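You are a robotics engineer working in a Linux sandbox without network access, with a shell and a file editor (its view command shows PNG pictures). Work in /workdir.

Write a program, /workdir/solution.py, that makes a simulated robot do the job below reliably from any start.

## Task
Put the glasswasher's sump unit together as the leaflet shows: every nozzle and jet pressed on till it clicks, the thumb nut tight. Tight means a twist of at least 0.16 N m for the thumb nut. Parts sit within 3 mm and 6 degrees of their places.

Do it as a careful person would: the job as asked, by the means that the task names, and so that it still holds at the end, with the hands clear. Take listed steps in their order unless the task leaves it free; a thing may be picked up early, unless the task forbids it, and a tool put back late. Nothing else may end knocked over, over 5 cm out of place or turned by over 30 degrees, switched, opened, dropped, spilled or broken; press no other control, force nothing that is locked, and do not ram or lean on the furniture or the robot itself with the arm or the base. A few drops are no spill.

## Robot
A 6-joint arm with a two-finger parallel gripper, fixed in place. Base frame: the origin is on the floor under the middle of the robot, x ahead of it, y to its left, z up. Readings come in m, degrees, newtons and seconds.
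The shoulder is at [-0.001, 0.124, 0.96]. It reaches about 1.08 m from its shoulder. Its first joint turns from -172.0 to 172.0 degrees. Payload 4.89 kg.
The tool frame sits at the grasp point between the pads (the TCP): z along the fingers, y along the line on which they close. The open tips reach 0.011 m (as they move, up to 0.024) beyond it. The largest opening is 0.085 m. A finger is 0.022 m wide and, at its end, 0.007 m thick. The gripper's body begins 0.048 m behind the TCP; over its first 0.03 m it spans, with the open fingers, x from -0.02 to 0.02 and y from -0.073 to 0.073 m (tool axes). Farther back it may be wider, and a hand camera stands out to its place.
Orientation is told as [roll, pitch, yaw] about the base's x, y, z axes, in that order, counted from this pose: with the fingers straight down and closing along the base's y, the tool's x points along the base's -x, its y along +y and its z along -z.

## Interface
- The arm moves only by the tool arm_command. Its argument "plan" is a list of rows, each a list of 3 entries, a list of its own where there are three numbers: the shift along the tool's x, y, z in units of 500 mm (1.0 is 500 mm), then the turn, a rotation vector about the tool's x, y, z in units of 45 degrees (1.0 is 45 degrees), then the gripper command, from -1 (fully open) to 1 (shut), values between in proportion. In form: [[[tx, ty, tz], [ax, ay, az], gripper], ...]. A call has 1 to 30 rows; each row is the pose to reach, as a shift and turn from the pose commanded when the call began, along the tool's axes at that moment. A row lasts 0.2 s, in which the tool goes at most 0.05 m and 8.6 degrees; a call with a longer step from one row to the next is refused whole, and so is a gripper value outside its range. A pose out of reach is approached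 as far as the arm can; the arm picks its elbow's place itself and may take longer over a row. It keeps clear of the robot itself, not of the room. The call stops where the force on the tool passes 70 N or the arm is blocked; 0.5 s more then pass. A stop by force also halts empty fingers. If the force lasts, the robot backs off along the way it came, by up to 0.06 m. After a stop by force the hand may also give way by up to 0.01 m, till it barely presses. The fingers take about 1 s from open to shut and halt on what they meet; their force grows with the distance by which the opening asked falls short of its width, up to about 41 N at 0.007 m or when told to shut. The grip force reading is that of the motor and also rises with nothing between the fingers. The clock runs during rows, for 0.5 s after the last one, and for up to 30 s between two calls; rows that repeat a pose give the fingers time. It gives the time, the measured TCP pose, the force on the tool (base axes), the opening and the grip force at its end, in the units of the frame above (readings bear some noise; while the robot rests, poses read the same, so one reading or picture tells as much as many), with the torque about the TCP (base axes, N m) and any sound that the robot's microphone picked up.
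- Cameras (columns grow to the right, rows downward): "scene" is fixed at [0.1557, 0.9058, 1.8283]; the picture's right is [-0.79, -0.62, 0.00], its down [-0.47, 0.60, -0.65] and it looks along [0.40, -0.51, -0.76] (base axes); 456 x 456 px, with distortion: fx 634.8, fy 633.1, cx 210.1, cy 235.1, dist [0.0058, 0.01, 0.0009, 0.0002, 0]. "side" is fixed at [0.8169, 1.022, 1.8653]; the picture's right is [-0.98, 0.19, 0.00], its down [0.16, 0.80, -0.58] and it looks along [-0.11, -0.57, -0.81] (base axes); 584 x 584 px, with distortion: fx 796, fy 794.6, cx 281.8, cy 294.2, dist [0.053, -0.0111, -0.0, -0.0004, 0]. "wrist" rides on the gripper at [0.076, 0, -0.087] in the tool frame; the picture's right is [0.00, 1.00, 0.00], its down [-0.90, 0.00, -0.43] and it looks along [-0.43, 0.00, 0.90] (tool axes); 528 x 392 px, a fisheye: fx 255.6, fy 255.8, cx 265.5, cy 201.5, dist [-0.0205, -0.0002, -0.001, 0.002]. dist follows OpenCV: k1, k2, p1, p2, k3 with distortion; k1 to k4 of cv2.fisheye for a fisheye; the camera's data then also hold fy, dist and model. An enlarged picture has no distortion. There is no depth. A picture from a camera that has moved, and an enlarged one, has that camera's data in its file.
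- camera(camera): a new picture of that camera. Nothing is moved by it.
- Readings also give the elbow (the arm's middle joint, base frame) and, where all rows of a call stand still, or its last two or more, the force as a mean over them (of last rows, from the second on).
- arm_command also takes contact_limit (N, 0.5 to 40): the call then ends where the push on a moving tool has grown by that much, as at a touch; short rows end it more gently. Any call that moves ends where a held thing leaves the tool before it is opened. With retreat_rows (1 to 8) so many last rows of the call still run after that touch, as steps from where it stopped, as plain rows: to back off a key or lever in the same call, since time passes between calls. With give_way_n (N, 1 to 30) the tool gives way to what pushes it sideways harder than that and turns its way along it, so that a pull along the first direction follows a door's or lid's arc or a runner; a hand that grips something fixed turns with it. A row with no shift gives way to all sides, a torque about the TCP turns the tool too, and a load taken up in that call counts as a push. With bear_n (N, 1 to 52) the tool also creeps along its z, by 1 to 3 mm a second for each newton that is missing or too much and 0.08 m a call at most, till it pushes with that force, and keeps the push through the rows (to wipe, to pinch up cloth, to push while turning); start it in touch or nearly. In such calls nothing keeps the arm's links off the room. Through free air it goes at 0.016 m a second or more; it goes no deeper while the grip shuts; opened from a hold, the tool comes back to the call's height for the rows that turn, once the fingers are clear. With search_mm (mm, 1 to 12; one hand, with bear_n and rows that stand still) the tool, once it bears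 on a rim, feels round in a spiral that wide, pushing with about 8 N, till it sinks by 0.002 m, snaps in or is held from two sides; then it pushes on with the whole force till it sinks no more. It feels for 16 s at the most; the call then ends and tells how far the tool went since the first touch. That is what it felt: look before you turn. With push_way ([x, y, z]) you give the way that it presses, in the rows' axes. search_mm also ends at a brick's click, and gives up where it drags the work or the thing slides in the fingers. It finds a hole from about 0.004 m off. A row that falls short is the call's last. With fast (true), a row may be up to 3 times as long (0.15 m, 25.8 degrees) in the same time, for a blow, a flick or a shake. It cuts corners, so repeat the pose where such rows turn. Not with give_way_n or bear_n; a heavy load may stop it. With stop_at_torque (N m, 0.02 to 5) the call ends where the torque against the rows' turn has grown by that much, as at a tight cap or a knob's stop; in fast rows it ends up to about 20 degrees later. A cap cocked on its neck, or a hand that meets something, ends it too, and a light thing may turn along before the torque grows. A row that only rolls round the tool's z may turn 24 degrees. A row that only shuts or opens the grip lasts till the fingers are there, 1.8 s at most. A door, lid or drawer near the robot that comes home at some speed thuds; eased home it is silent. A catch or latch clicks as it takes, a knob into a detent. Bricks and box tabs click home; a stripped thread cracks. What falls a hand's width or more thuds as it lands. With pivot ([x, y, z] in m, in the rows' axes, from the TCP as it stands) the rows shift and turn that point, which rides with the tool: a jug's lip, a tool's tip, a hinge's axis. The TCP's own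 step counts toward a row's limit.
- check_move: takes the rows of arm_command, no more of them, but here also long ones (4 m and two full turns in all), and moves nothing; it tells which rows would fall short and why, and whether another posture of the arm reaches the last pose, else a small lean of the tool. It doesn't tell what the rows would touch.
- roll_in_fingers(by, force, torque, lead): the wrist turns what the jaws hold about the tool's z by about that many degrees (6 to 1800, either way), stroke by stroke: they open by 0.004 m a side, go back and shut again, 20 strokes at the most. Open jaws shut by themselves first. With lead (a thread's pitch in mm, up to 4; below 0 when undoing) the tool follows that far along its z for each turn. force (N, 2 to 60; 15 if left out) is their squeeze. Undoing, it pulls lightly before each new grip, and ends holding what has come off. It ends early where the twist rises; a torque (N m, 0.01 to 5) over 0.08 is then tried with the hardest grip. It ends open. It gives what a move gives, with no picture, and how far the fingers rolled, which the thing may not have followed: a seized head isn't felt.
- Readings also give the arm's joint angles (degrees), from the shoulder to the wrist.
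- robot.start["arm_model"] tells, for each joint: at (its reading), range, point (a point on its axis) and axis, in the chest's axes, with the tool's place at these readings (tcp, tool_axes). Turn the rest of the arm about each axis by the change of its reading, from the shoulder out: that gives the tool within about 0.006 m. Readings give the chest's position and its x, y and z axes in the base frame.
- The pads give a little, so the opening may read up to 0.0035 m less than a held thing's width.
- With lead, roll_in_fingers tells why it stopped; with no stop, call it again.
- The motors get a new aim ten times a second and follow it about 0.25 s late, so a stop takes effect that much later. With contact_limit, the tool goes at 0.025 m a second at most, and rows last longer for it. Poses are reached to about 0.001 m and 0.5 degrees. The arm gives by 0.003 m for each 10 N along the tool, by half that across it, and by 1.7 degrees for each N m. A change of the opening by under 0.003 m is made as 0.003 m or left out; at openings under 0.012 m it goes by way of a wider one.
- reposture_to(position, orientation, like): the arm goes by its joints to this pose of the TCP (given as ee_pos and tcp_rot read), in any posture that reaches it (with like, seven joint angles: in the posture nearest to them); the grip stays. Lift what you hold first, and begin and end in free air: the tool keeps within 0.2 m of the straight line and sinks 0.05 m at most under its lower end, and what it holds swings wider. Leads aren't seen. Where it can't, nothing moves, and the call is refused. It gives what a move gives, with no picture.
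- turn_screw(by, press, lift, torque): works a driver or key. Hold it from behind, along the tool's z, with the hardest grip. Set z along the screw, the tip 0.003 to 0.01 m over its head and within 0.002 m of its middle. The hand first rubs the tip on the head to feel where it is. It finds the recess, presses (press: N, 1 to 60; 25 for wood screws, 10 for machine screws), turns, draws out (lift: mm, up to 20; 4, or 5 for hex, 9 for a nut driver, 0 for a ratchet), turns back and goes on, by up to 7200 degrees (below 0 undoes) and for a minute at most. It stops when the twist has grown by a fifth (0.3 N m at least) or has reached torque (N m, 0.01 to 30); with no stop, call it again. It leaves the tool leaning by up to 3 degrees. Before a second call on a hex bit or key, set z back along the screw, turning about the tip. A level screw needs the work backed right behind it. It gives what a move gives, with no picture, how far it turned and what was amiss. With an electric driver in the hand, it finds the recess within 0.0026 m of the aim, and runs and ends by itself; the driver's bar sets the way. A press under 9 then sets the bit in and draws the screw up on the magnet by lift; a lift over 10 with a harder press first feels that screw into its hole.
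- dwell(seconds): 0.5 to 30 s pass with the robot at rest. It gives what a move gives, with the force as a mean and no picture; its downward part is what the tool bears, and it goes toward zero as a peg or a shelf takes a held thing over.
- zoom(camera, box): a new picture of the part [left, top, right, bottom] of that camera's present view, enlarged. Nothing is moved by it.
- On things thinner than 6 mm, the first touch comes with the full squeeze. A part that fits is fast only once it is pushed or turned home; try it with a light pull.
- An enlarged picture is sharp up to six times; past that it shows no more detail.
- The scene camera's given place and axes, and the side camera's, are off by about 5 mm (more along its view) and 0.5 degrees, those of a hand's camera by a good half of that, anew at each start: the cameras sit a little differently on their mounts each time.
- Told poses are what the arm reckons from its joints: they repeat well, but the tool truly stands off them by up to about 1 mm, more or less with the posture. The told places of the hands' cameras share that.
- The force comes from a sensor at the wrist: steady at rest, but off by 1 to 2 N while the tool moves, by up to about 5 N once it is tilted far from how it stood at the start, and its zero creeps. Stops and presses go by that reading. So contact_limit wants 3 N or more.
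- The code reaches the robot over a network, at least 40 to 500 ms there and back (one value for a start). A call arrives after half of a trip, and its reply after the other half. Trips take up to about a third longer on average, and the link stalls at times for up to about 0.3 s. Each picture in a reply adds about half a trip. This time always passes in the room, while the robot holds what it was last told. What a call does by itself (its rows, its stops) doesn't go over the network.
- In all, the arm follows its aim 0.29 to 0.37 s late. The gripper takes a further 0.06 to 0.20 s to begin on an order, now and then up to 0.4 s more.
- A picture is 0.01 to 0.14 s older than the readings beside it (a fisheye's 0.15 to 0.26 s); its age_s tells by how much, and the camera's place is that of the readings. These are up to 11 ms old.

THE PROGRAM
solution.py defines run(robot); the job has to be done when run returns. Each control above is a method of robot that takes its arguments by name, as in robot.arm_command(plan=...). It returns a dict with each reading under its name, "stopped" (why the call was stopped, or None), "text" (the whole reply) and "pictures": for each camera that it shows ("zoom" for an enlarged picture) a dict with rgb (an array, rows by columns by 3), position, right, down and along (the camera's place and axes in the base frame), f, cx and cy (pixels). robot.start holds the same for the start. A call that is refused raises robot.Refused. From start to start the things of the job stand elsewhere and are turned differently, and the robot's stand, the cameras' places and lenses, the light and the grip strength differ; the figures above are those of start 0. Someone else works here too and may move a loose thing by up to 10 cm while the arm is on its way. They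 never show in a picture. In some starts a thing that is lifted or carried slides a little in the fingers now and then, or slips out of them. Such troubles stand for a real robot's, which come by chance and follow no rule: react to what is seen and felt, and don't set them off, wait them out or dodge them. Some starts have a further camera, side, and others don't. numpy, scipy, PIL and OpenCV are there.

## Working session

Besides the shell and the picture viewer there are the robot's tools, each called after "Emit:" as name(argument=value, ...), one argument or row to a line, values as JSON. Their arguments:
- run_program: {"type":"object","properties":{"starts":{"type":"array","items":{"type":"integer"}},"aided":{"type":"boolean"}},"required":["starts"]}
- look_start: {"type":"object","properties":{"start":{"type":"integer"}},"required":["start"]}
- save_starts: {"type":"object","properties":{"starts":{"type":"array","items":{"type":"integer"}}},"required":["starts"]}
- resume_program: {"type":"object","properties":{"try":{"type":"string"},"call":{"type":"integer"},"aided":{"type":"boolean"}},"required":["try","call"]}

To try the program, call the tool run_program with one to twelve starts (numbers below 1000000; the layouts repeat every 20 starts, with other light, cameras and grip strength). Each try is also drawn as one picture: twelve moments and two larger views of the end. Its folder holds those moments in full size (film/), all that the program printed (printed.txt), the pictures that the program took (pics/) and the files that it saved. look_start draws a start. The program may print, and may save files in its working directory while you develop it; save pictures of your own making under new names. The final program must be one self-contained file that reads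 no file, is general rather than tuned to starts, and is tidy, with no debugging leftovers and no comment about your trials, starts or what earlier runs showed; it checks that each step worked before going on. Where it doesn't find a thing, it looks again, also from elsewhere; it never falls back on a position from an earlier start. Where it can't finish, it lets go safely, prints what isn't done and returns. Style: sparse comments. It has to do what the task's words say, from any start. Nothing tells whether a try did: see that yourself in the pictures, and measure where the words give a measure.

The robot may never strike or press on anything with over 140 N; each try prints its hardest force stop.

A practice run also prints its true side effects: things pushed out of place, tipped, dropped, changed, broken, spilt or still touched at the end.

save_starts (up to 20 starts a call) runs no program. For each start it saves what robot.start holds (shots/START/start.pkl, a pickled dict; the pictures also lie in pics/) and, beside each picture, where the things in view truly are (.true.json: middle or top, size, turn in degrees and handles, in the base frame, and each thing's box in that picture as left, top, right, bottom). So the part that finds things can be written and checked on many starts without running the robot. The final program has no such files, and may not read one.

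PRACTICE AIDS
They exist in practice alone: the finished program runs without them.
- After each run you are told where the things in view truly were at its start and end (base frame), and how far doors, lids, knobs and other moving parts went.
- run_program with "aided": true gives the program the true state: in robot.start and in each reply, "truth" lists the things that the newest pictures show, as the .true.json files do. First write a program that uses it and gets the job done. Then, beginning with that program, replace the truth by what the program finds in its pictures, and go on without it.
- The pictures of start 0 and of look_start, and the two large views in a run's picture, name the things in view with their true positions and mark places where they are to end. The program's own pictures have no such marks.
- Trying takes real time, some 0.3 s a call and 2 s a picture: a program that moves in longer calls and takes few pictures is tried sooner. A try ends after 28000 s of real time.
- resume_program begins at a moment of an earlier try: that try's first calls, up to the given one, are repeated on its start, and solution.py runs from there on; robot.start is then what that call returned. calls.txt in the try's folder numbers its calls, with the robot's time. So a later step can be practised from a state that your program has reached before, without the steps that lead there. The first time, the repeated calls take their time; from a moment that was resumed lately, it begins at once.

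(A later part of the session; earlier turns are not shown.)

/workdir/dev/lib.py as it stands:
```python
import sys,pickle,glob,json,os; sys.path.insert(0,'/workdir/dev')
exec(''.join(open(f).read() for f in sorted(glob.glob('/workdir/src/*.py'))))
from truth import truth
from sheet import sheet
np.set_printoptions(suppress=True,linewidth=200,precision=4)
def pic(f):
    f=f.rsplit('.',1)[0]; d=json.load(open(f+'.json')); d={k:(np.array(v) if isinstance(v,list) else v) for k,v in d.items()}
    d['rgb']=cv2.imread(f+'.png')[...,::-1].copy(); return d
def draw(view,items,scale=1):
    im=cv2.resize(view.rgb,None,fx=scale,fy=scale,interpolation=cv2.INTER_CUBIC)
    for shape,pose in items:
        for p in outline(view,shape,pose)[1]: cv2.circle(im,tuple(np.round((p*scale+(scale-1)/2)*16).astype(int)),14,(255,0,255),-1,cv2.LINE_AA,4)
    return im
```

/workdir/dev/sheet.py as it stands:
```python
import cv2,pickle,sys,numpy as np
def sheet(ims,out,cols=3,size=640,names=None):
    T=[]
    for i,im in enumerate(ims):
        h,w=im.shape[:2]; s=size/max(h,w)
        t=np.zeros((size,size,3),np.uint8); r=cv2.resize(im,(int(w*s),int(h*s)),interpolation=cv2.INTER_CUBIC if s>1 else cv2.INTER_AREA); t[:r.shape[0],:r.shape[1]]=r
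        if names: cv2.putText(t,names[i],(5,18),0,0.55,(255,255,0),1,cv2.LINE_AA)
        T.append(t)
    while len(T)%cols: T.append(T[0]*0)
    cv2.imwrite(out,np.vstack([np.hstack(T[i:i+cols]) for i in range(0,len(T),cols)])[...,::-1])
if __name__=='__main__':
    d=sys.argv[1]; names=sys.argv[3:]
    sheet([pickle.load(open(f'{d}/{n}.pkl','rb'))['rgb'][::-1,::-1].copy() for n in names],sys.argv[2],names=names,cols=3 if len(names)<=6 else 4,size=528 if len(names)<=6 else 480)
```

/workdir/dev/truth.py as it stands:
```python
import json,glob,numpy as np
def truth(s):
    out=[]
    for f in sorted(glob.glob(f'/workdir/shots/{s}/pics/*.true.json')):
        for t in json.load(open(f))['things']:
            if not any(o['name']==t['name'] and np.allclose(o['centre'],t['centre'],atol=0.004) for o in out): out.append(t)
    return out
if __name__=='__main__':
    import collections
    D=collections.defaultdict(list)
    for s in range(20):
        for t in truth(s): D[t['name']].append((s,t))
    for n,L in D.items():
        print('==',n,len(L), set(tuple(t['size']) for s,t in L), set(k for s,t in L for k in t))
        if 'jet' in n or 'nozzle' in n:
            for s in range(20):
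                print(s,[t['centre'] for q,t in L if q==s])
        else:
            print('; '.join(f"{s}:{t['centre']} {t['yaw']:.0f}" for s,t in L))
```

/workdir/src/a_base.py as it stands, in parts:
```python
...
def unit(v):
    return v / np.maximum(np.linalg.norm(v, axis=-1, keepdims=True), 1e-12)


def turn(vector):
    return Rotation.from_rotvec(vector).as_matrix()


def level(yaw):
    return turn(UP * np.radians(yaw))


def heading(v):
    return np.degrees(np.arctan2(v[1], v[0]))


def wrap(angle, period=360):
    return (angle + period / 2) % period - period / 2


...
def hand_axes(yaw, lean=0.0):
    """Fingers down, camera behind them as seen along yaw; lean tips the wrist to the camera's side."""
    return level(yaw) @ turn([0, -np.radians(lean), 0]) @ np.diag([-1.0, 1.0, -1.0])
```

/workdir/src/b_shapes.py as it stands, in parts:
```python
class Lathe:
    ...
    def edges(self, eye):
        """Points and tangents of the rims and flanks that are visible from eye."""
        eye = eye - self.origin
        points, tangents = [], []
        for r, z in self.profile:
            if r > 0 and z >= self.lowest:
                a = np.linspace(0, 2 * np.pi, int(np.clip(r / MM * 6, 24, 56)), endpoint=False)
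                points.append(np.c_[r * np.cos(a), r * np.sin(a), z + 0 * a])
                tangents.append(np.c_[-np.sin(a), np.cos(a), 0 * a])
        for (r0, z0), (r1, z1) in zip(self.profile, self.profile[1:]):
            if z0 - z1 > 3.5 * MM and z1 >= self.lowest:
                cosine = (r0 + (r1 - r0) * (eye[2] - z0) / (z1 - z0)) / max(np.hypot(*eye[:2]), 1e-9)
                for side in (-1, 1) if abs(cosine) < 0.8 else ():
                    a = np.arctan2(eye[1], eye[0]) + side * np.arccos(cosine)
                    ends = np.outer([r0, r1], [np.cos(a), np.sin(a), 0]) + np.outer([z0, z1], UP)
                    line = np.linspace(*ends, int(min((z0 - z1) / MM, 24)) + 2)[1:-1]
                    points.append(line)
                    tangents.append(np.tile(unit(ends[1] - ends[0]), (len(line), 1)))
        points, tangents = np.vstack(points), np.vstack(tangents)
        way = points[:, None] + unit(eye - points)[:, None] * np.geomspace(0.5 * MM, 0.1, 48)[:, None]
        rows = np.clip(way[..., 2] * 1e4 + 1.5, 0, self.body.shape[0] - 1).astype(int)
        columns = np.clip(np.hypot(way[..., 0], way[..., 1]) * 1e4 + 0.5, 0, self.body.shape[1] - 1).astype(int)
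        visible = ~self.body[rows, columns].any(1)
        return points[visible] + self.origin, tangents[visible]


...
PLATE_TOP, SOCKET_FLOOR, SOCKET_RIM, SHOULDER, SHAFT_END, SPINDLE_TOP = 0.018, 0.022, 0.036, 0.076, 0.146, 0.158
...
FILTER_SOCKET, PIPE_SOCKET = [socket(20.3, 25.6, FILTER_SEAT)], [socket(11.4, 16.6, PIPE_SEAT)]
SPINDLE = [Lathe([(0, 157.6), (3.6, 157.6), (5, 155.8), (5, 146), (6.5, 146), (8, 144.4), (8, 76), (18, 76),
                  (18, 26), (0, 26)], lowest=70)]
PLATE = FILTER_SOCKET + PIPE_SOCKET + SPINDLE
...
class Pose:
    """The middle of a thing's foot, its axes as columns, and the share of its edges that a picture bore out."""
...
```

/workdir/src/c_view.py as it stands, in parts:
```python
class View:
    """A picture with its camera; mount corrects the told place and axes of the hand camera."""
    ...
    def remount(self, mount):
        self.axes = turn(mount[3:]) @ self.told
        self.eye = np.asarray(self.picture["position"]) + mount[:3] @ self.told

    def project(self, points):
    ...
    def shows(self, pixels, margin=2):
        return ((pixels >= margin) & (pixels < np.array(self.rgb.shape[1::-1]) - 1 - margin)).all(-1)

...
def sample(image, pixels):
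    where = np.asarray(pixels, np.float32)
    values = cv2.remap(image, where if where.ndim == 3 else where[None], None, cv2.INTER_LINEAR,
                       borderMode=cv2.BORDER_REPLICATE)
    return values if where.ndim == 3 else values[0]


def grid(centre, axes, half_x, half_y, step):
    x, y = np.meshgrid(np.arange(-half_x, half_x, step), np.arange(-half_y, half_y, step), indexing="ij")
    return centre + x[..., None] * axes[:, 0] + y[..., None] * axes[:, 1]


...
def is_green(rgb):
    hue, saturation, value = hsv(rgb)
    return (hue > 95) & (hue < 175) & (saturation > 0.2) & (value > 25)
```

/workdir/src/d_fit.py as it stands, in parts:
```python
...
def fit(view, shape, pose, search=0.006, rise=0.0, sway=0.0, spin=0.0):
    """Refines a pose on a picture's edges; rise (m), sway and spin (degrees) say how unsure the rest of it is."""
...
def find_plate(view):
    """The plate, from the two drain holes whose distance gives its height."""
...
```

```bash
cd /workdir; cat > src/f_arm.py <<'E'
WIDEST = 0.085
PALM = 0.048
STIFFNESS = 10 / 0.003


def tip_reach(opening):
    """How far the fingertips stand beyond the TCP; they swing on links."""
    return np.sqrt(0.0571 ** 2 - (opening / 2 - 0.0053) ** 2) - 0.0326


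def hand_points(opening):
    """Points on the hull of fingers, gripper and camera, in tool axes."""
    tip, y = tip_reach(opening), opening / 2
    half = [(x, y + out, tip - back) for x in (-0.011, 0, 0.011)
            for out, back in ((0, 0), (0.007, 0), (0.013, 0.006), (0.014, 0.02), (0.016, 0.035))]
    half += [(x, out, z) for x in (-0.018, 0.018) for out, z in (
        (y + 0.032, tip - 0.044), ((y + 0.105) / 2, -0.05), (0.073, -0.08), (0.02, -PALM))]
    half += [(x, 0.016, z) for x in (-0.054, 0.07, 0.099) for z in (-0.083, -0.118)]
    half += [(0.04 * np.cos(a), 0.04 * np.sin(a), z) for a in np.linspace(0, np.pi, 5) for z in (-0.1, -0.18)]
    return np.vstack([half, np.multiply(half, [1, -1, 1])])


class Arm:
    """Moves the hand to poses in the base frame and takes pictures with its camera."""

    def __init__(self, robot):
        self.robot = robot
        self.reading = robot.start
        self.aim = self.pose()
        self.opening = WIDEST
        self.mount = np.zeros(6)
        self.lens = View(robot.start["pictures"]["wrist"])
        self.lens.eye = (self.lens.eye - self.aim.at) @ self.aim.axes
        self.lens.axes = self.lens.axes @ self.aim.axes
        model = robot.start["arm_model"]
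        points, across = np.array([*model["point"], model["tcp"]]), np.array(model["axis"][1])
        self.base = points[0] + robot.start["chest position"]
        self.offset, self.wrist_offset = (points[6] - points[0]) @ across, (points[5] - points[4]) @ across
        self.upper_arm, self.forearm = (np.linalg.norm(np.cross(points[i + 1] - points[i], across)) for i in (2, 3))
        self.wrist_length, self.hand_length = (np.linalg.norm(points[i + 1] - points[i]) for i in (5, 6))

    def pose(self):
        rotation = Rotation.from_euler("xyz", self.reading["tcp_rot"], degrees=True)
        return Pose(np.array(self.reading["ee_pos"]), rotation.as_matrix() @ hand_axes(0))

    def force(self):
        return np.array(self.reading["contact_force"])

    def width(self):
        return self.reading["gripper_width"]

    def twist(self, pose):
        """The hand's yaw, counted from the direction in which the arm reaches out."""
        out = pose.at - self.base
        swing = heading(out) - np.degrees(np.arcsin(min(self.offset / np.hypot(*out[:2]), 1)))
        return wrap(heading(pose.axes[:, 1]) - 90 - swing)

    def joints(self, pose):
        """The middles of the wrist's three housings, or None where the pose is out of reach."""
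        wrist = pose.point([0, 0, -self.hand_length])
        out = wrist - self.base
        if np.hypot(*out[:2]) < 2 * self.offset or abs(self.twist(pose)) > 160:
            return None
        across = level(heading(out) - np.degrees(np.arcsin(self.offset / np.hypot(*out[:2]))))[:, 1]
        second = wrist - self.wrist_length * unit(np.cross(pose.axes[:, 2], across))
        stretch = np.linalg.norm(np.cross(second - self.base, across)) / (self.upper_arm + self.forearm)
        if not 0.2 < stretch < 0.988:
            return None
        return np.array([wrist, second + 0.02 * across, second - (self.wrist_offset + 0.04) * across])

    def command(self, poses, **limits):
        """Runs through the poses, one to a row; tells whether it got to the last."""
        grip = float(np.clip(1 - 2 * self.opening / WIDEST, -1, 1))
        for first in range(0, len(poses), 30):
            rows = poses[first:first + 30]
            plan = [[((p.at - self.aim.at) @ self.aim.axes / 0.5).tolist(),
                     (Rotation.from_matrix(self.aim.axes.T @ p.axes).as_rotvec(degrees=True) / 45).tolist(), grip]
                    for p in rows]
            self.reading = self.robot.arm_command(plan=plan, **limits)
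            self.aim, now = rows[-1], self.pose()
            give = 0.003 + np.linalg.norm(self.force()) / STIFFNESS
            if self.reading["stopped"] or np.linalg.norm(now.at - self.aim.at) > give:
                self.aim = now
                return False
        return True

    def rows(self, stops, step):
        poses = [self.aim]
        for stop in stops:
            start = poses[-1]
            rotation = Rotation.from_matrix(stop.axes @ start.axes.T).as_rotvec()
            count = int(max(np.linalg.norm(stop.at - start.at) / step, np.degrees(np.linalg.norm(rotation)) / 8)) + 1
            poses += [Pose(start.at + (stop.at - start.at) * k / count, turn(rotation * k / count) @ start.axes)
                      for k in range(1, count + 1)]
        return poses[1:]

    def move(self, *stops, step=0.04, rest=1, **limits):
        arrived = self.command(self.rows(stops, step) + [stops[-1]] * rest, **limits)
        if arrived and np.linalg.norm(self.force()) < 3:
            # The robot never tells its commanded pose, so the estimate is drawn towards the free hand's pose.
            now = self.pose()
            lag = Rotation.from_matrix(now.axes @ self.aim.axes.T).as_rotvec()
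            self.aim = Pose(self.aim.at + 0.4 * (now.at - self.aim.at), turn(0.4 * lag) @ self.aim.axes)
        return arrived

    def shift(self, by, **options):
        return self.move(Pose(self.aim.at + by, self.aim.axes), **options)

    def jaws(self, opening):
        self.opening = float(np.clip(opening, 0, WIDEST))
        self.command([self.aim])

    def wait(self, seconds=0.5):
        self.reading = self.robot.dwell(seconds=seconds)

    def picture(self):
        return View(self.robot.camera(camera="wrist")["pictures"]["wrist"], self.mount)

    def look(self, point, radius):
        """An enlarged picture of the ball with that radius around the point."""
        now = self.pose()
        point = (point - now.at) @ now.axes
        size = np.array(self.lens.rgb.shape[1::-1])
        angle = np.arctan(radius / np.linalg.norm(point - self.lens.eye))
        half = int(np.clip(self.lens.focal[0] * angle, size[0] / 12, size[1] / 2))
        middle = np.clip(self.lens.project(point), half, size - half).astype(int)
        box = [*(middle - half).tolist(), *(middle + half).tolist()]
        return View(self.robot.zoom(camera="wrist", box=box)["pictures"]["zoom"], self.mount)

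    def with_eye_at(self, eye, axes):
        return Pose(eye - axes @ self.lens.eye, axes)


E
cat > src/e_room.py <<'E'
def find_workplace(views):
    """Roughly where the middle between the two green trays is; x points away from the robot."""
    masks = [cv2.morphologyEx(is_green(v.smooth).astype(np.float32), cv2.MORPH_OPEN, np.ones((3, 3))) for v in views]
    best, places, green = 0, None, None
    for z in np.arange(0.5, 0.95, 0.005):
        points = grid(np.array([0.55, 0, z]), np.eye(3), 0.65, 1.1, 0.01)
        pixels = [view.project(points) for view in views]
        votes = sum((sample(m, p) > 0.5) & v.shows(p) for v, m, p in zip(views, masks, pixels))
        agreement = (votes > 1).sum() / ((votes > 0).sum() + 100)
        if agreement > best:
            best, places, green = agreement, points, votes > 0
    if best < 0.15:
        return None
    labels, count = ndimage.label(ndimage.binary_closing(green))
    trays = sorted((places[labels == k + 1] for k in range(count)), key=len)[-2:]
    if len(trays) < 2 or len(trays[0]) < 200:
        return None
    a, b = (tray.mean(0) for tray in trays)
    middle = (a + b) / 2
    return Pose(middle, level(heading(middle) + wrap(heading(a - b) + 90 - heading(middle), 180)))


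E
cat > dev/build.sh <<'E'
#!/bin/bash
cd /workdir; cat src/*.py "$@" > solution.py; python3 -m py_compile solution.py
E
chmod +x dev/build.sh
cat > dev/x_survey.py <<'E'
def run(robot):
    arm=Arm(robot)
    place=find_workplace([View(robot.start['pictures'][k]) for k in ('scene','wrist')])
    yaw=heading(place.axes[:,0])
    def vantage(eye):
        for pull in np.arange(0,0.3,0.01):
            p=arm.with_eye_at(eye+unit(arm.base-eye)*pull,hand_axes(yaw))
            if arm.joints(p) is not None: return p
    top=Pose(arm.aim.at+UP*max(0,place.at[2]+0.28-arm.aim.at[2]),arm.aim.axes)
    print(arm.move(top,vantage(place.point([-0.12,0,0.48]))))
    arm.picture()
    v=arm.look(place.at,0.2)
    plate=find_plate(v); print(plate)
    place.at[2]=plate.at[2]
    for y in (-0.28,0,0.28):
        print(arm.move(vantage(place.point([-0.07,y,0.44]))))
        arm.picture()
        for x in (-0.07,0.17):
            arm.look(place.point([x,y*1.2,0]),0.2)
E
dev/build.sh dev/x_survey.py
```

```text
(no output)
```

Emit:
run_program(
  starts=[0,8],
)

```text
start 0: the program ran to its end; ended at 13 s after 15 calls; force stops 0; side effects: none; picture: runs/006_start0/film.png
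truly, at the start (base frame, m): sump plate middle [0.666, 0.241, 0.799], turned -90.0 degrees; fine filter middle [0.775, 0.006, 0.744], turned -90.0 degrees; scrap strainer middle [0.824, 0.201, 0.74], turned -10.0 degrees; overflow pipe middle [0.533, -0.24, 0.745], turned -111.0 degrees; bearing ring middle [0.766, 0.461, 0.736], turned -89.0 degrees; wash arm middle [0.679, 0.593, 0.739], turned -179.0 degrees; spacer bush middle [0.507, 0.227, 0.728], turned 177.0 degrees; rinse arm middle [0.68, 0.525, 0.737], turned -179.0 degrees; bearing ring middle [0.691, 0.459, 0.736], turned -89.0 degrees; wash nozzle middle [0.792, -0.225, 0.728], turned -5.0 degrees; wash nozzle middle [0.489, -0.072, 0.728], turned 21.0 degrees; wash nozzle middle [0.497, 0.13, 0.728], turned 137.0 degrees; wash nozzle middle [0.927, -0.076, 0.728], turned 100.0 degrees; rinse jet middle [0.502, -0.004, 0.728], turned 46.0 degrees; rinse jet middle [0.548, -0.029, 0.734], turned 91.0 degrees; rinse jet middle [0.648, -0.225, 0.728], turned 67.0 degrees
truly, at the end (base frame, m): sump plate middle [0.666, 0.241, 0.799], turned -90.0 degrees; fine filter middle [0.775, 0.006, 0.744], turned -90.0 degrees; scrap strainer middle [0.824, 0.201, 0.74], turned -10.0 degrees; overflow pipe middle [0.533, -0.24, 0.745], turned -111.0 degrees; bearing ring middle [0.766, 0.461, 0.736], turned -89.0 degrees; wash arm middle [0.679, 0.593, 0.739], turned -179.0 degrees; spacer bush middle [0.507, 0.227, 0.728], turned 177.0 degrees; rinse arm middle [0.68, 0.525, 0.737], turned -179.0 degrees; bearing ring middle [0.691, 0.459, 0.736], turned -89.0 degrees; wash nozzle middle [0.792, -0.225, 0.728], turned -5.0 degrees; wash nozzle middle [0.489, -0.072, 0.728], turned 21.0 degrees; wash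 nozzle middle [0.497, 0.13, 0.728], turned 137.0 degrees; wash nozzle middle [0.927, -0.076, 0.728], turned 100.0 degrees; rinse jet middle [0.502, -0.004, 0.728], turned 46.0 degrees; rinse jet middle [0.548, -0.029, 0.734], turned 91.0 degrees; rinse jet middle [0.648, -0.225, 0.728], turned 67.0 degrees
True
Pose(at=array([0.66708585, 0.23974382, 0.72175362]), axes=array([[ 9.99986415e-01,  5.21245122e-03, -1.80479062e-12],
       [-5.21245122e-03,  9.99986415e-01, -7.48205818e-13],
       [ 1.80086612e-12,  7.57603037e-13,  1.00000000e+00]]), quality=np.float32(0.78747755))
True
True
True

start 8: the program ran to its end; ended at 13 s after 15 calls; force stops 0; side effects: none; picture: runs/006_start8/film.png
truly, at the start (base frame, m): sump plate middle [0.686, -0.403, 0.799], turned -135.0 degrees; fine filter middle [0.592, -0.634, 0.744], turned -135.0 degrees; scrap strainer middle [0.633, -0.833, 0.74], turned 164.0 degrees; overflow pipe middle [0.377, -0.768, 0.745], turned 26.0 degrees; bearing ring middle [0.891, -0.313, 0.736], turned -135.0 degrees; wash arm middle [0.925, -0.158, 0.739], turned 135.0 degrees; spacer bush middle [0.726, -0.18, 0.734], turned -85.0 degrees; rinse arm middle [0.877, -0.207, 0.737], turned 135.0 degrees; bearing ring middle [0.837, -0.261, 0.736], turned -135.0 degrees; wash nozzle middle [0.741, -0.555, 0.728], turned -130.0 degrees; wash nozzle middle [0.625, -0.245, 0.728], turned 69.0 degrees; wash nozzle middle [0.451, -0.378, 0.728], turned 8.0 degrees; wash nozzle middle [0.296, -0.719, 0.728], turned 11.0 degrees; rinse jet middle [0.817, -0.477, 0.728], turned -2.0 degrees; rinse jet middle [0.421, -0.404, 0.728], turned -36.0 degrees; rinse jet middle [0.242, -0.654, 0.728], turned 50.0 degrees
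truly, at the end (base frame, m): sump plate middle [0.686, -0.403, 0.799], turned -135.0 degrees; fine filter middle [0.592, -0.634, 0.744], turned -135.0 degrees; scrap strainer middle [0.633, -0.833, 0.74], turned 164.0 degrees; overflow pipe middle [0.377, -0.768, 0.745], turned 26.0 degrees; bearing ring middle [0.891, -0.313, 0.736], turned -135.0 degrees; wash arm middle [0.925, -0.158, 0.739], turned 135.0 degrees; spacer bush middle [0.726, -0.18, 0.734], turned -85.0 degrees; rinse arm middle [0.877, -0.207, 0.737], turned 135.0 degrees; bearing ring middle [0.837, -0.261, 0.736], turned -135.0 degrees; wash nozzle middle [0.741, -0.555, 0.728], turned -130.0 degrees; wash nozzle middle [0.625, -0.245, 0.728], turned 69.0 degrees; wash nozzle middle [0.451, -0.378, 0.728], turned 8.0 degrees; wash nozzle middle [0.296, -0.719, 0.728], turned 11.0 degrees; rinse jet middle [0.817, -0.477, 0.728], turned -2.0 degrees; rinse jet middle [0.421, -0.404, 0.728], turned -36.0 degrees; rinse jet middle [0.242, -0.654, 0.728], turned 50.0 degrees
True
Pose(at=array([ 0.68645819, -0.4043331 ,  0.72182151]), axes=array([[ 7.10077751e-01,  7.04123276e-01, -2.08250773e-12],
       [-7.04123276e-01,  7.10077751e-01, -5.61678854e-13],
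       [ 1.08325125e-12,  1.86517782e-12,  1.00000000e+00]]), quality=np.float32(0.8165509))
True
True
True
```

```bash
cd /workdir; cat > dev/t.py <<'E'
from lib import *
fs=sorted(glob.glob('runs/007_*/pics/*.png'))[3:]
sheet([pic(f)['rgb'][::-1,::-1].copy() for f in fs],'dev/a.png',4,440)
E
python3 dev/t.py
```

```text
Traceback (most recent call last):
  File "/workdir/dev/t.py", line 3, in <module>
    sheet([pic(f)['rgb'][::-1,::-1].copy() for f in fs],'dev/a.png',4,440)
    ~~~~~^^^^^^^^^^^^^^^^^^^^^^^^^^^^^^^^^^^^^^^^^^^^^^^^^^^^^^^^^^^^^^^^^
  File "/workdir/dev/sheet.py", line 10, in sheet
    cv2.imwrite(out,np.vstack([np.hstack(T[i:i+cols]) for i in range(0,len(T),cols)])[...,::-1])
                    ~~~~~~~~~^^^^^^^^^^^^^^^^^^^^^^^^^^^^^^^^^^^^^^^^^^^^^^^^^^^^^^^^
    return _nx.concatenate(arrs, 0, dtype=dtype, casting=casting)
           ~~~~~~~~~~~~~~~^^^^^^^^^^^^^^^^^^^^^^^^^^^^^^^^^^^^^^^
ValueError: need at least one array to concatenate
```

View /workdir/dev/a.png

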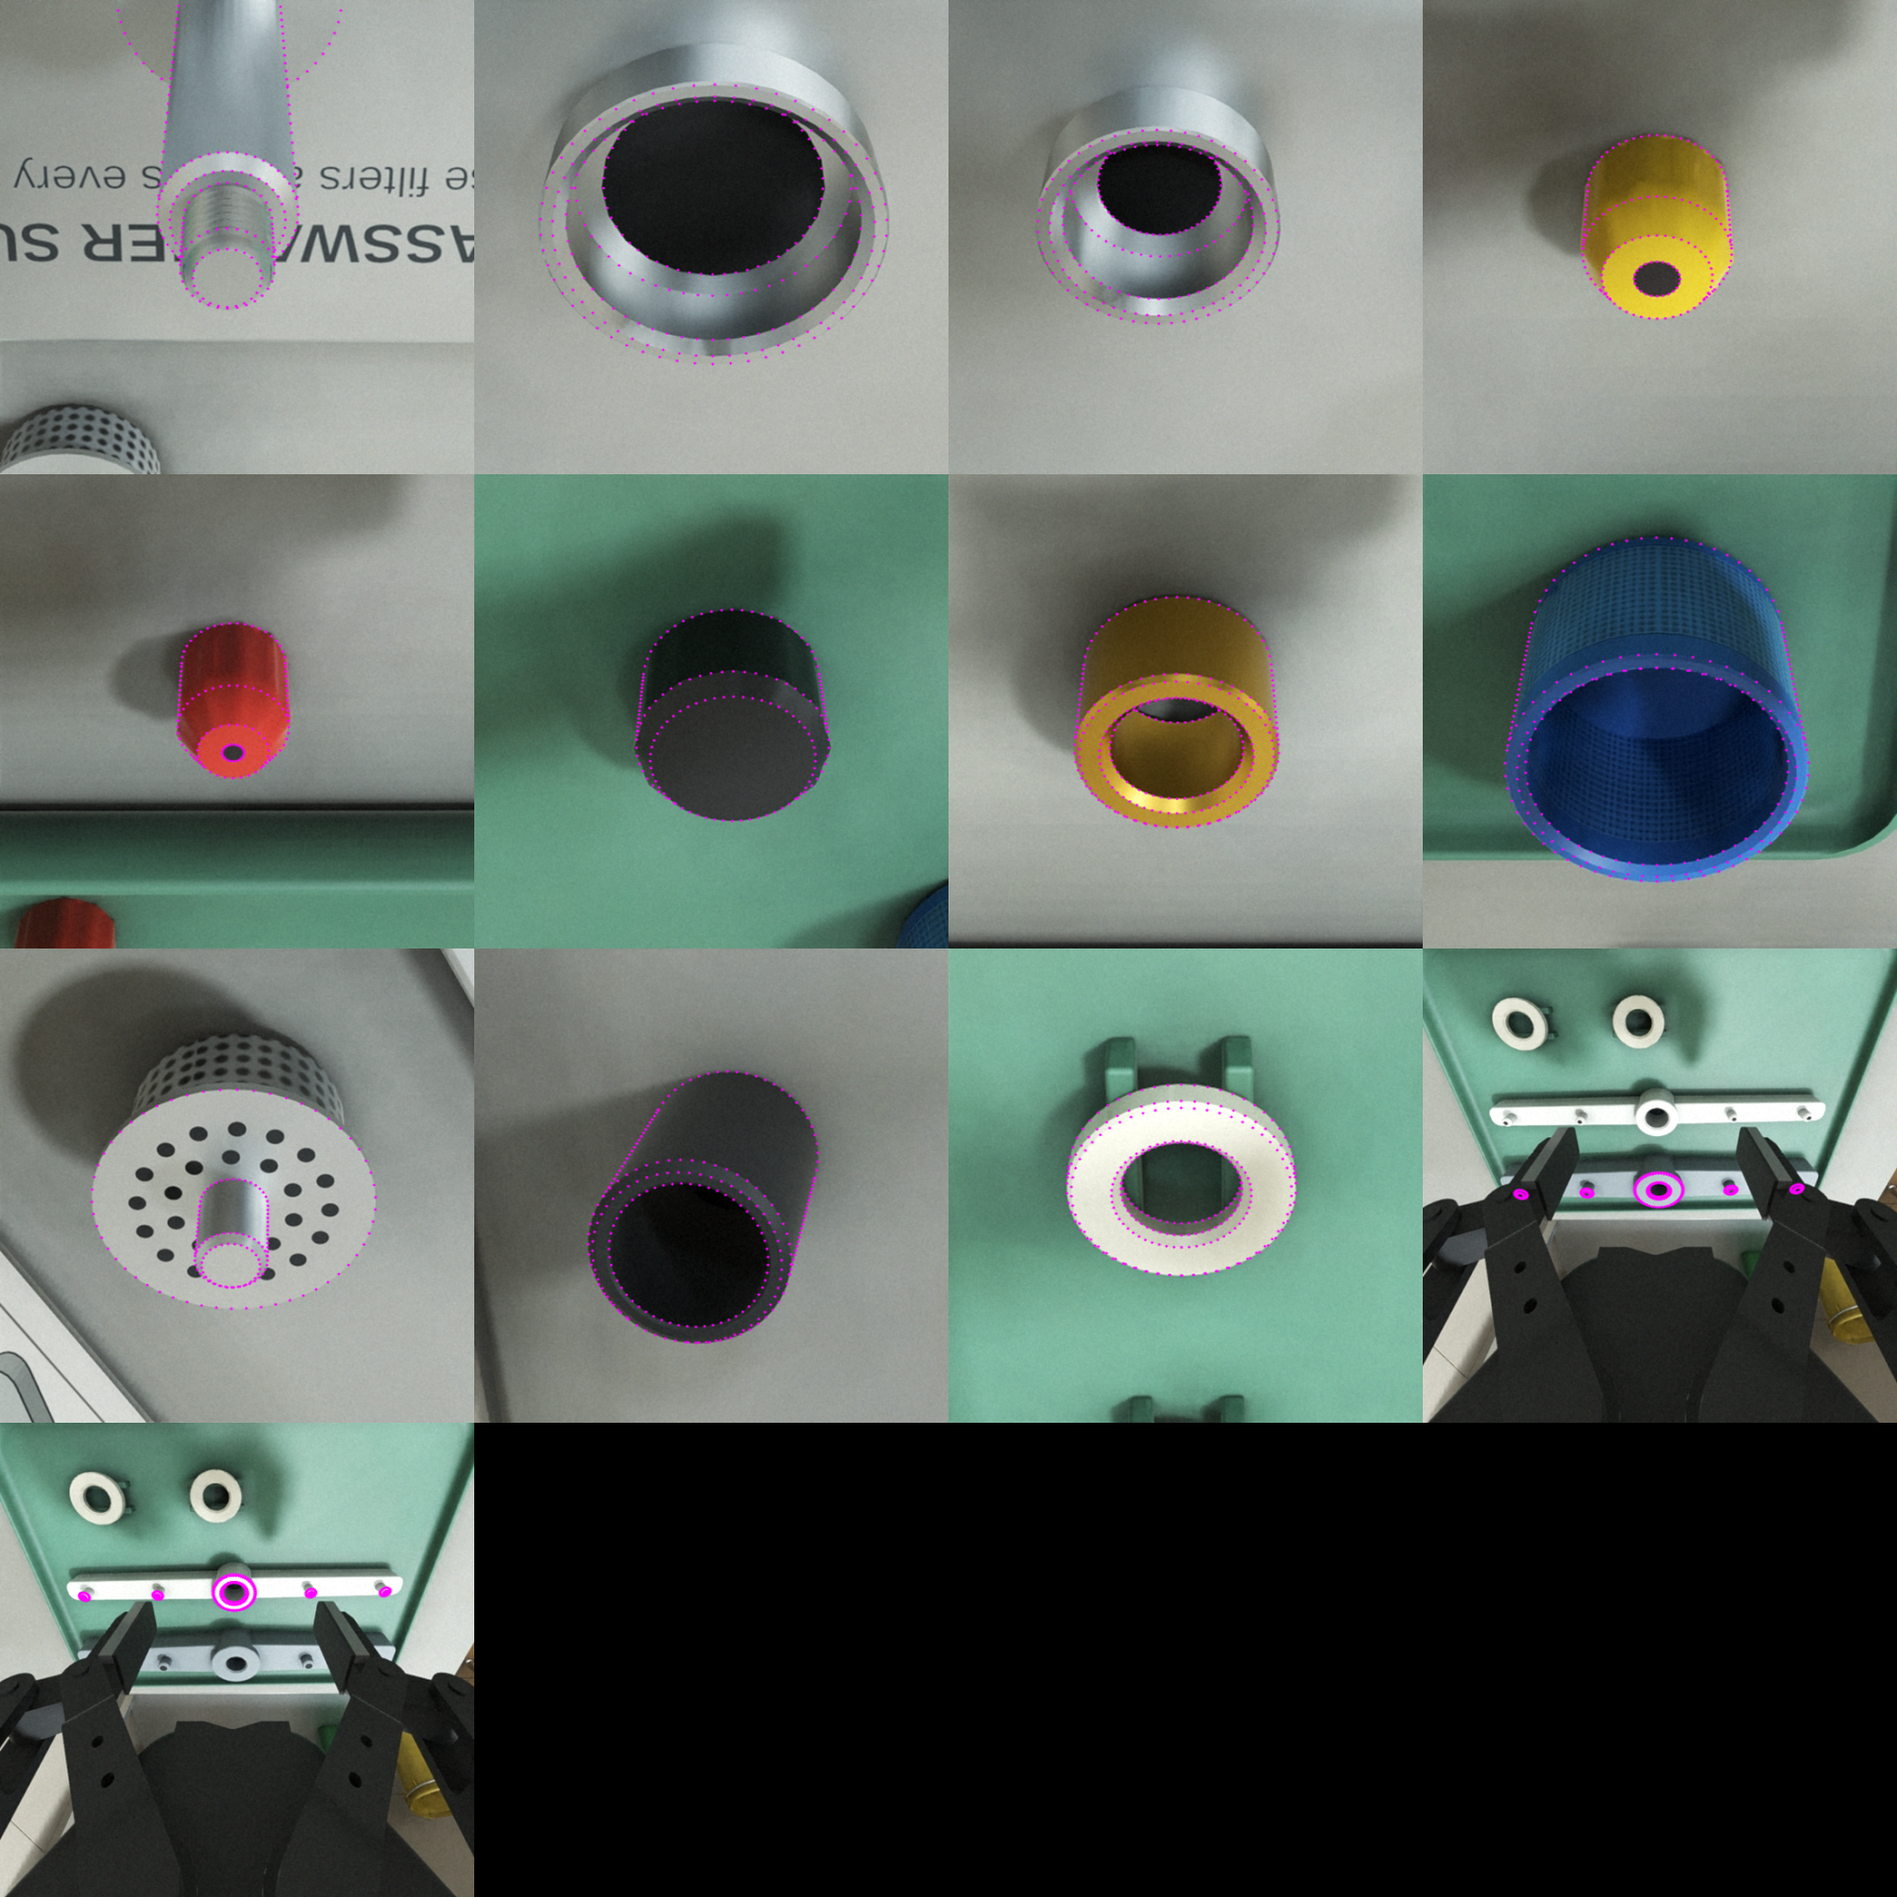

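```bash
cd /workdir; sed -i 's/007_\*/006_start8/; s/4,440/4,380/' dev/t.py; python3 dev/t.py
```

```text
(no output)
```

View /workdir/dev/a.png

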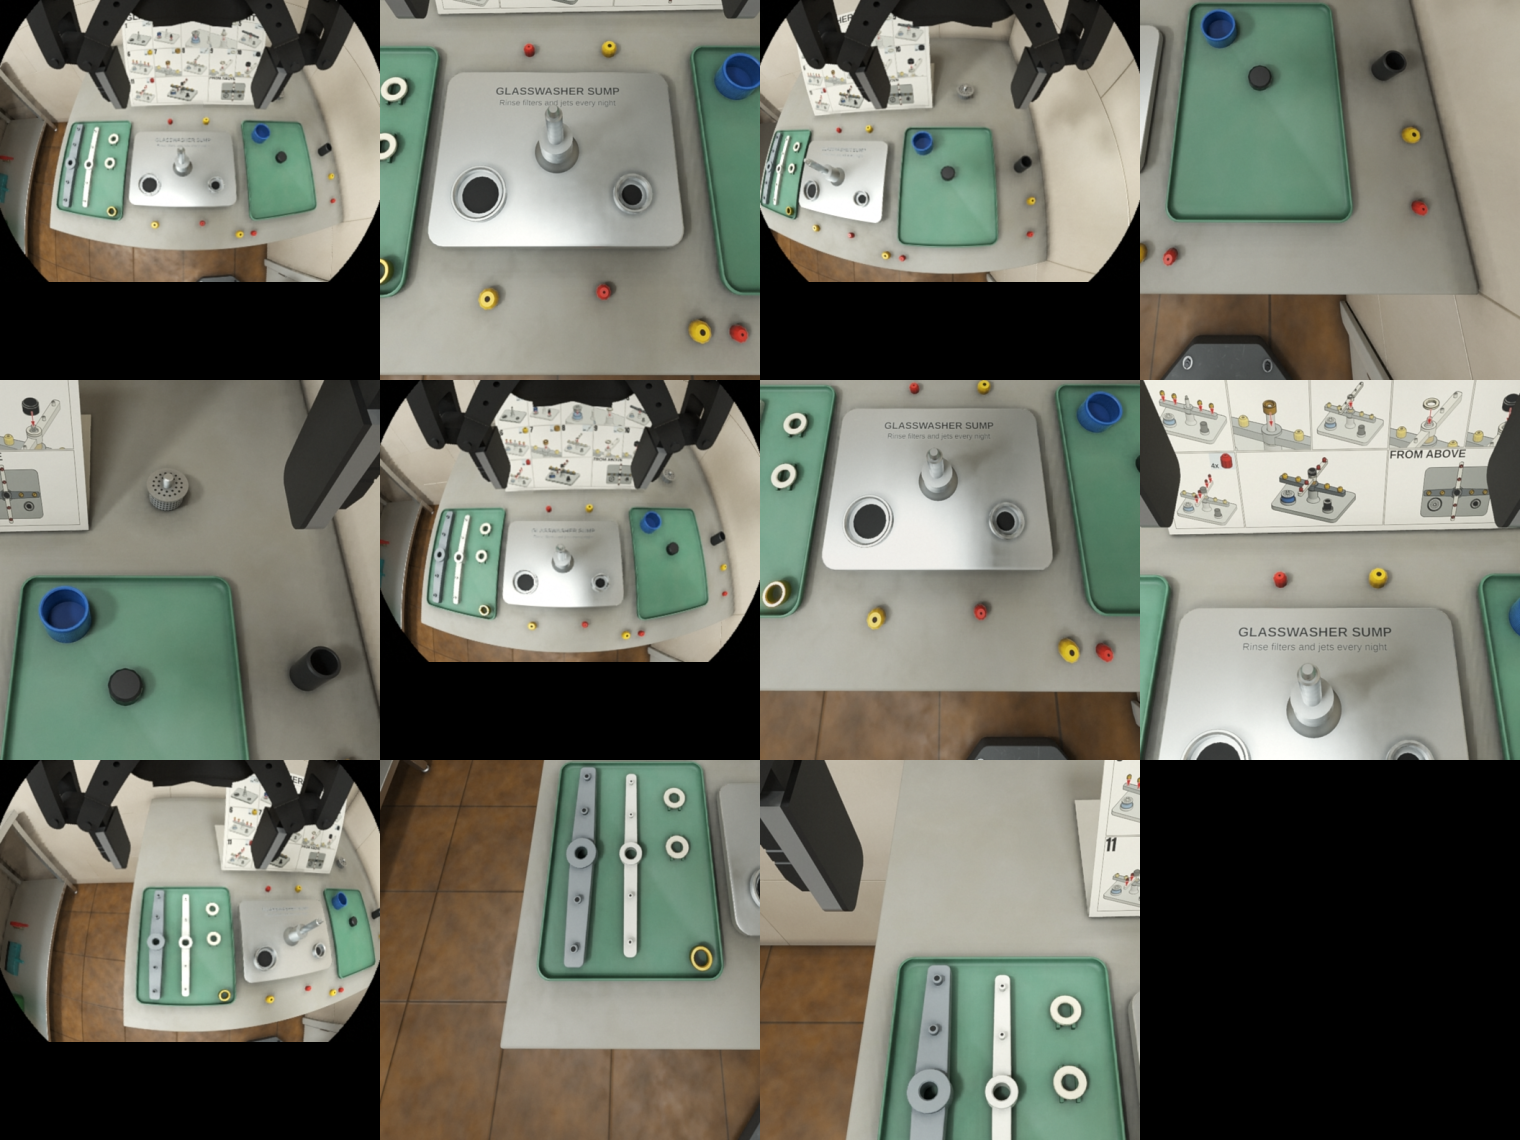

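```bash
cd /workdir; python3 - <<'E'
s=open('src/b_shapes.py').read()
s=s.replace("if r > 0 and z >= self.lowest:","if r > 0:").replace("if z0 - z1 > 3.5 * MM and z1 >= self.lowest:","if z0 - z1 > 3.5 * MM:")
s=s.replace("int(min((z0 - z1) / MM, 24)) + 2","int((z0 - z1) / MM) + 2")
s=s.replace("visible = ~self.body[rows, columns].any(1)","visible = ~self.body[rows, columns].any(1) & (points[:, 2] >= self.lowest)")
s=s.replace("""(8, 144.4), (8, 76), (18, 76),
                  (18, 26), (0, 26)], lowest=70)]""","""(8, 144.4), (8, 76), (0, 76)],
                 lowest=122)]""")
open('src/b_shapes.py','w').write(s)
s=open('src/d_fit.py').read()
s+='''def solve_mount(views, plate):
    """The hand camera's error of place and axes, the plate, and the misfit, from views of the spindle."""
    mount, tip = np.zeros(6), plate.point(UP * SHAFT_END)
    for search in (0.01, 0.002):
        sights = []
        for view in views:
            view.remount(mount)
            seen = fit(view, SPINDLE, Pose(tip - UP * SHAFT_END, plate.axes), search, rise=search / 5)
            if seen.quality > 0.35:
                sights.append((view, view.project(seen.point(UP * SHAFT_END))))
        if len(sights) < len(views) - 2:
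            return mount, plate, np.inf

        def misfit(x):
            errors = [x[:3] / 0.003, x[3:6] / 0.006]
            for view, pixel in sights:
                view.remount(x[:6])
                errors.append(np.cross(unit(view.ray(pixel)), x[6:] - view.eye) / (0.15 * MM))
            return np.concatenate(errors)

        result = least_squares(misfit, np.r_[mount, tip], loss="soft_l1", f_scale=2, x_scale=MM)
        mount, tip = result.x[:6], result.x[6:]
    return mount, Pose(tip - UP * SHAFT_END, plate.axes), 0.15 * MM * np.sqrt(np.mean(result.fun[6:] ** 2))


'''
open('src/d_fit.py','w').write(s)
E
cat > dev/x_survey.py <<'E'
def run(robot):
    import pickle
    arm=Arm(robot)
    place=find_workplace([View(robot.start['pictures'][k]) for k in ('scene','wrist')])
    yaw=heading(place.axes[:,0])
    def vantage(eye):
        for pull in np.arange(0,0.3,0.01):
            p=arm.with_eye_at(eye+unit(arm.base-eye)*pull,hand_axes(yaw))
            if arm.joints(p) is not None: return p
    top=Pose(arm.aim.at+UP*max(0,place.at[2]+0.28-arm.aim.at[2]),arm.aim.axes)
    ok=[arm.move(top,vantage(place.point([-0.08,0,0.42])))]
    plate=find_plate(arm.look(place.at,0.18)); q=plate.quality
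    tip=plate.point(UP*SPINDLE_TOP); views=[]
    for dy,lean,ahead,h in [(90,0,0.03,0.17),(90,0,0,0.035),(90,0,0.076,0.035),(0,0,0.076,0.035),(0,-22,0.02,0.04),(0,20,0.02,0.04),(0,0,0,0.035),(-90,0,0,0.035),(-90,0,0.076,0.035),(-90,0,0.03,0.17)]:
        axes=hand_axes(yaw+dy,lean); p=Pose(tip-axes@[ahead,0,h],axes)
        if arm.joints(p) is None: ok.append(None); continue
        ok.append(arm.move(p)); views.append(arm.look(tip-UP*0.012,0.02))
    arm.mount,plate,err=solve_mount(views,plate)
    place.at[2]=plate.at[2]; tiles=[]
    for y in (-0.28,0,0.28):
        ok.append(arm.move(vantage(place.point([-0.07,y,0.44]))))
        for x in (-0.07,0.17):
            tiles.append(arm.look(place.point([x,y*1.25,0]),0.21).picture)
    print((arm.mount*1000).round(1),plate.at.round(4),round(err*1000,2),round(q,2),all(ok) or ok)
    pickle.dump(dict(mount=arm.mount,plate=(plate.at,plate.axes),place=(place.at,place.axes),tiles=tiles,cal=[v.picture for v in views]),open('survey.pkl','wb'))
E
dev/build.sh dev/x_survey.py
```

```text
(no output)
```

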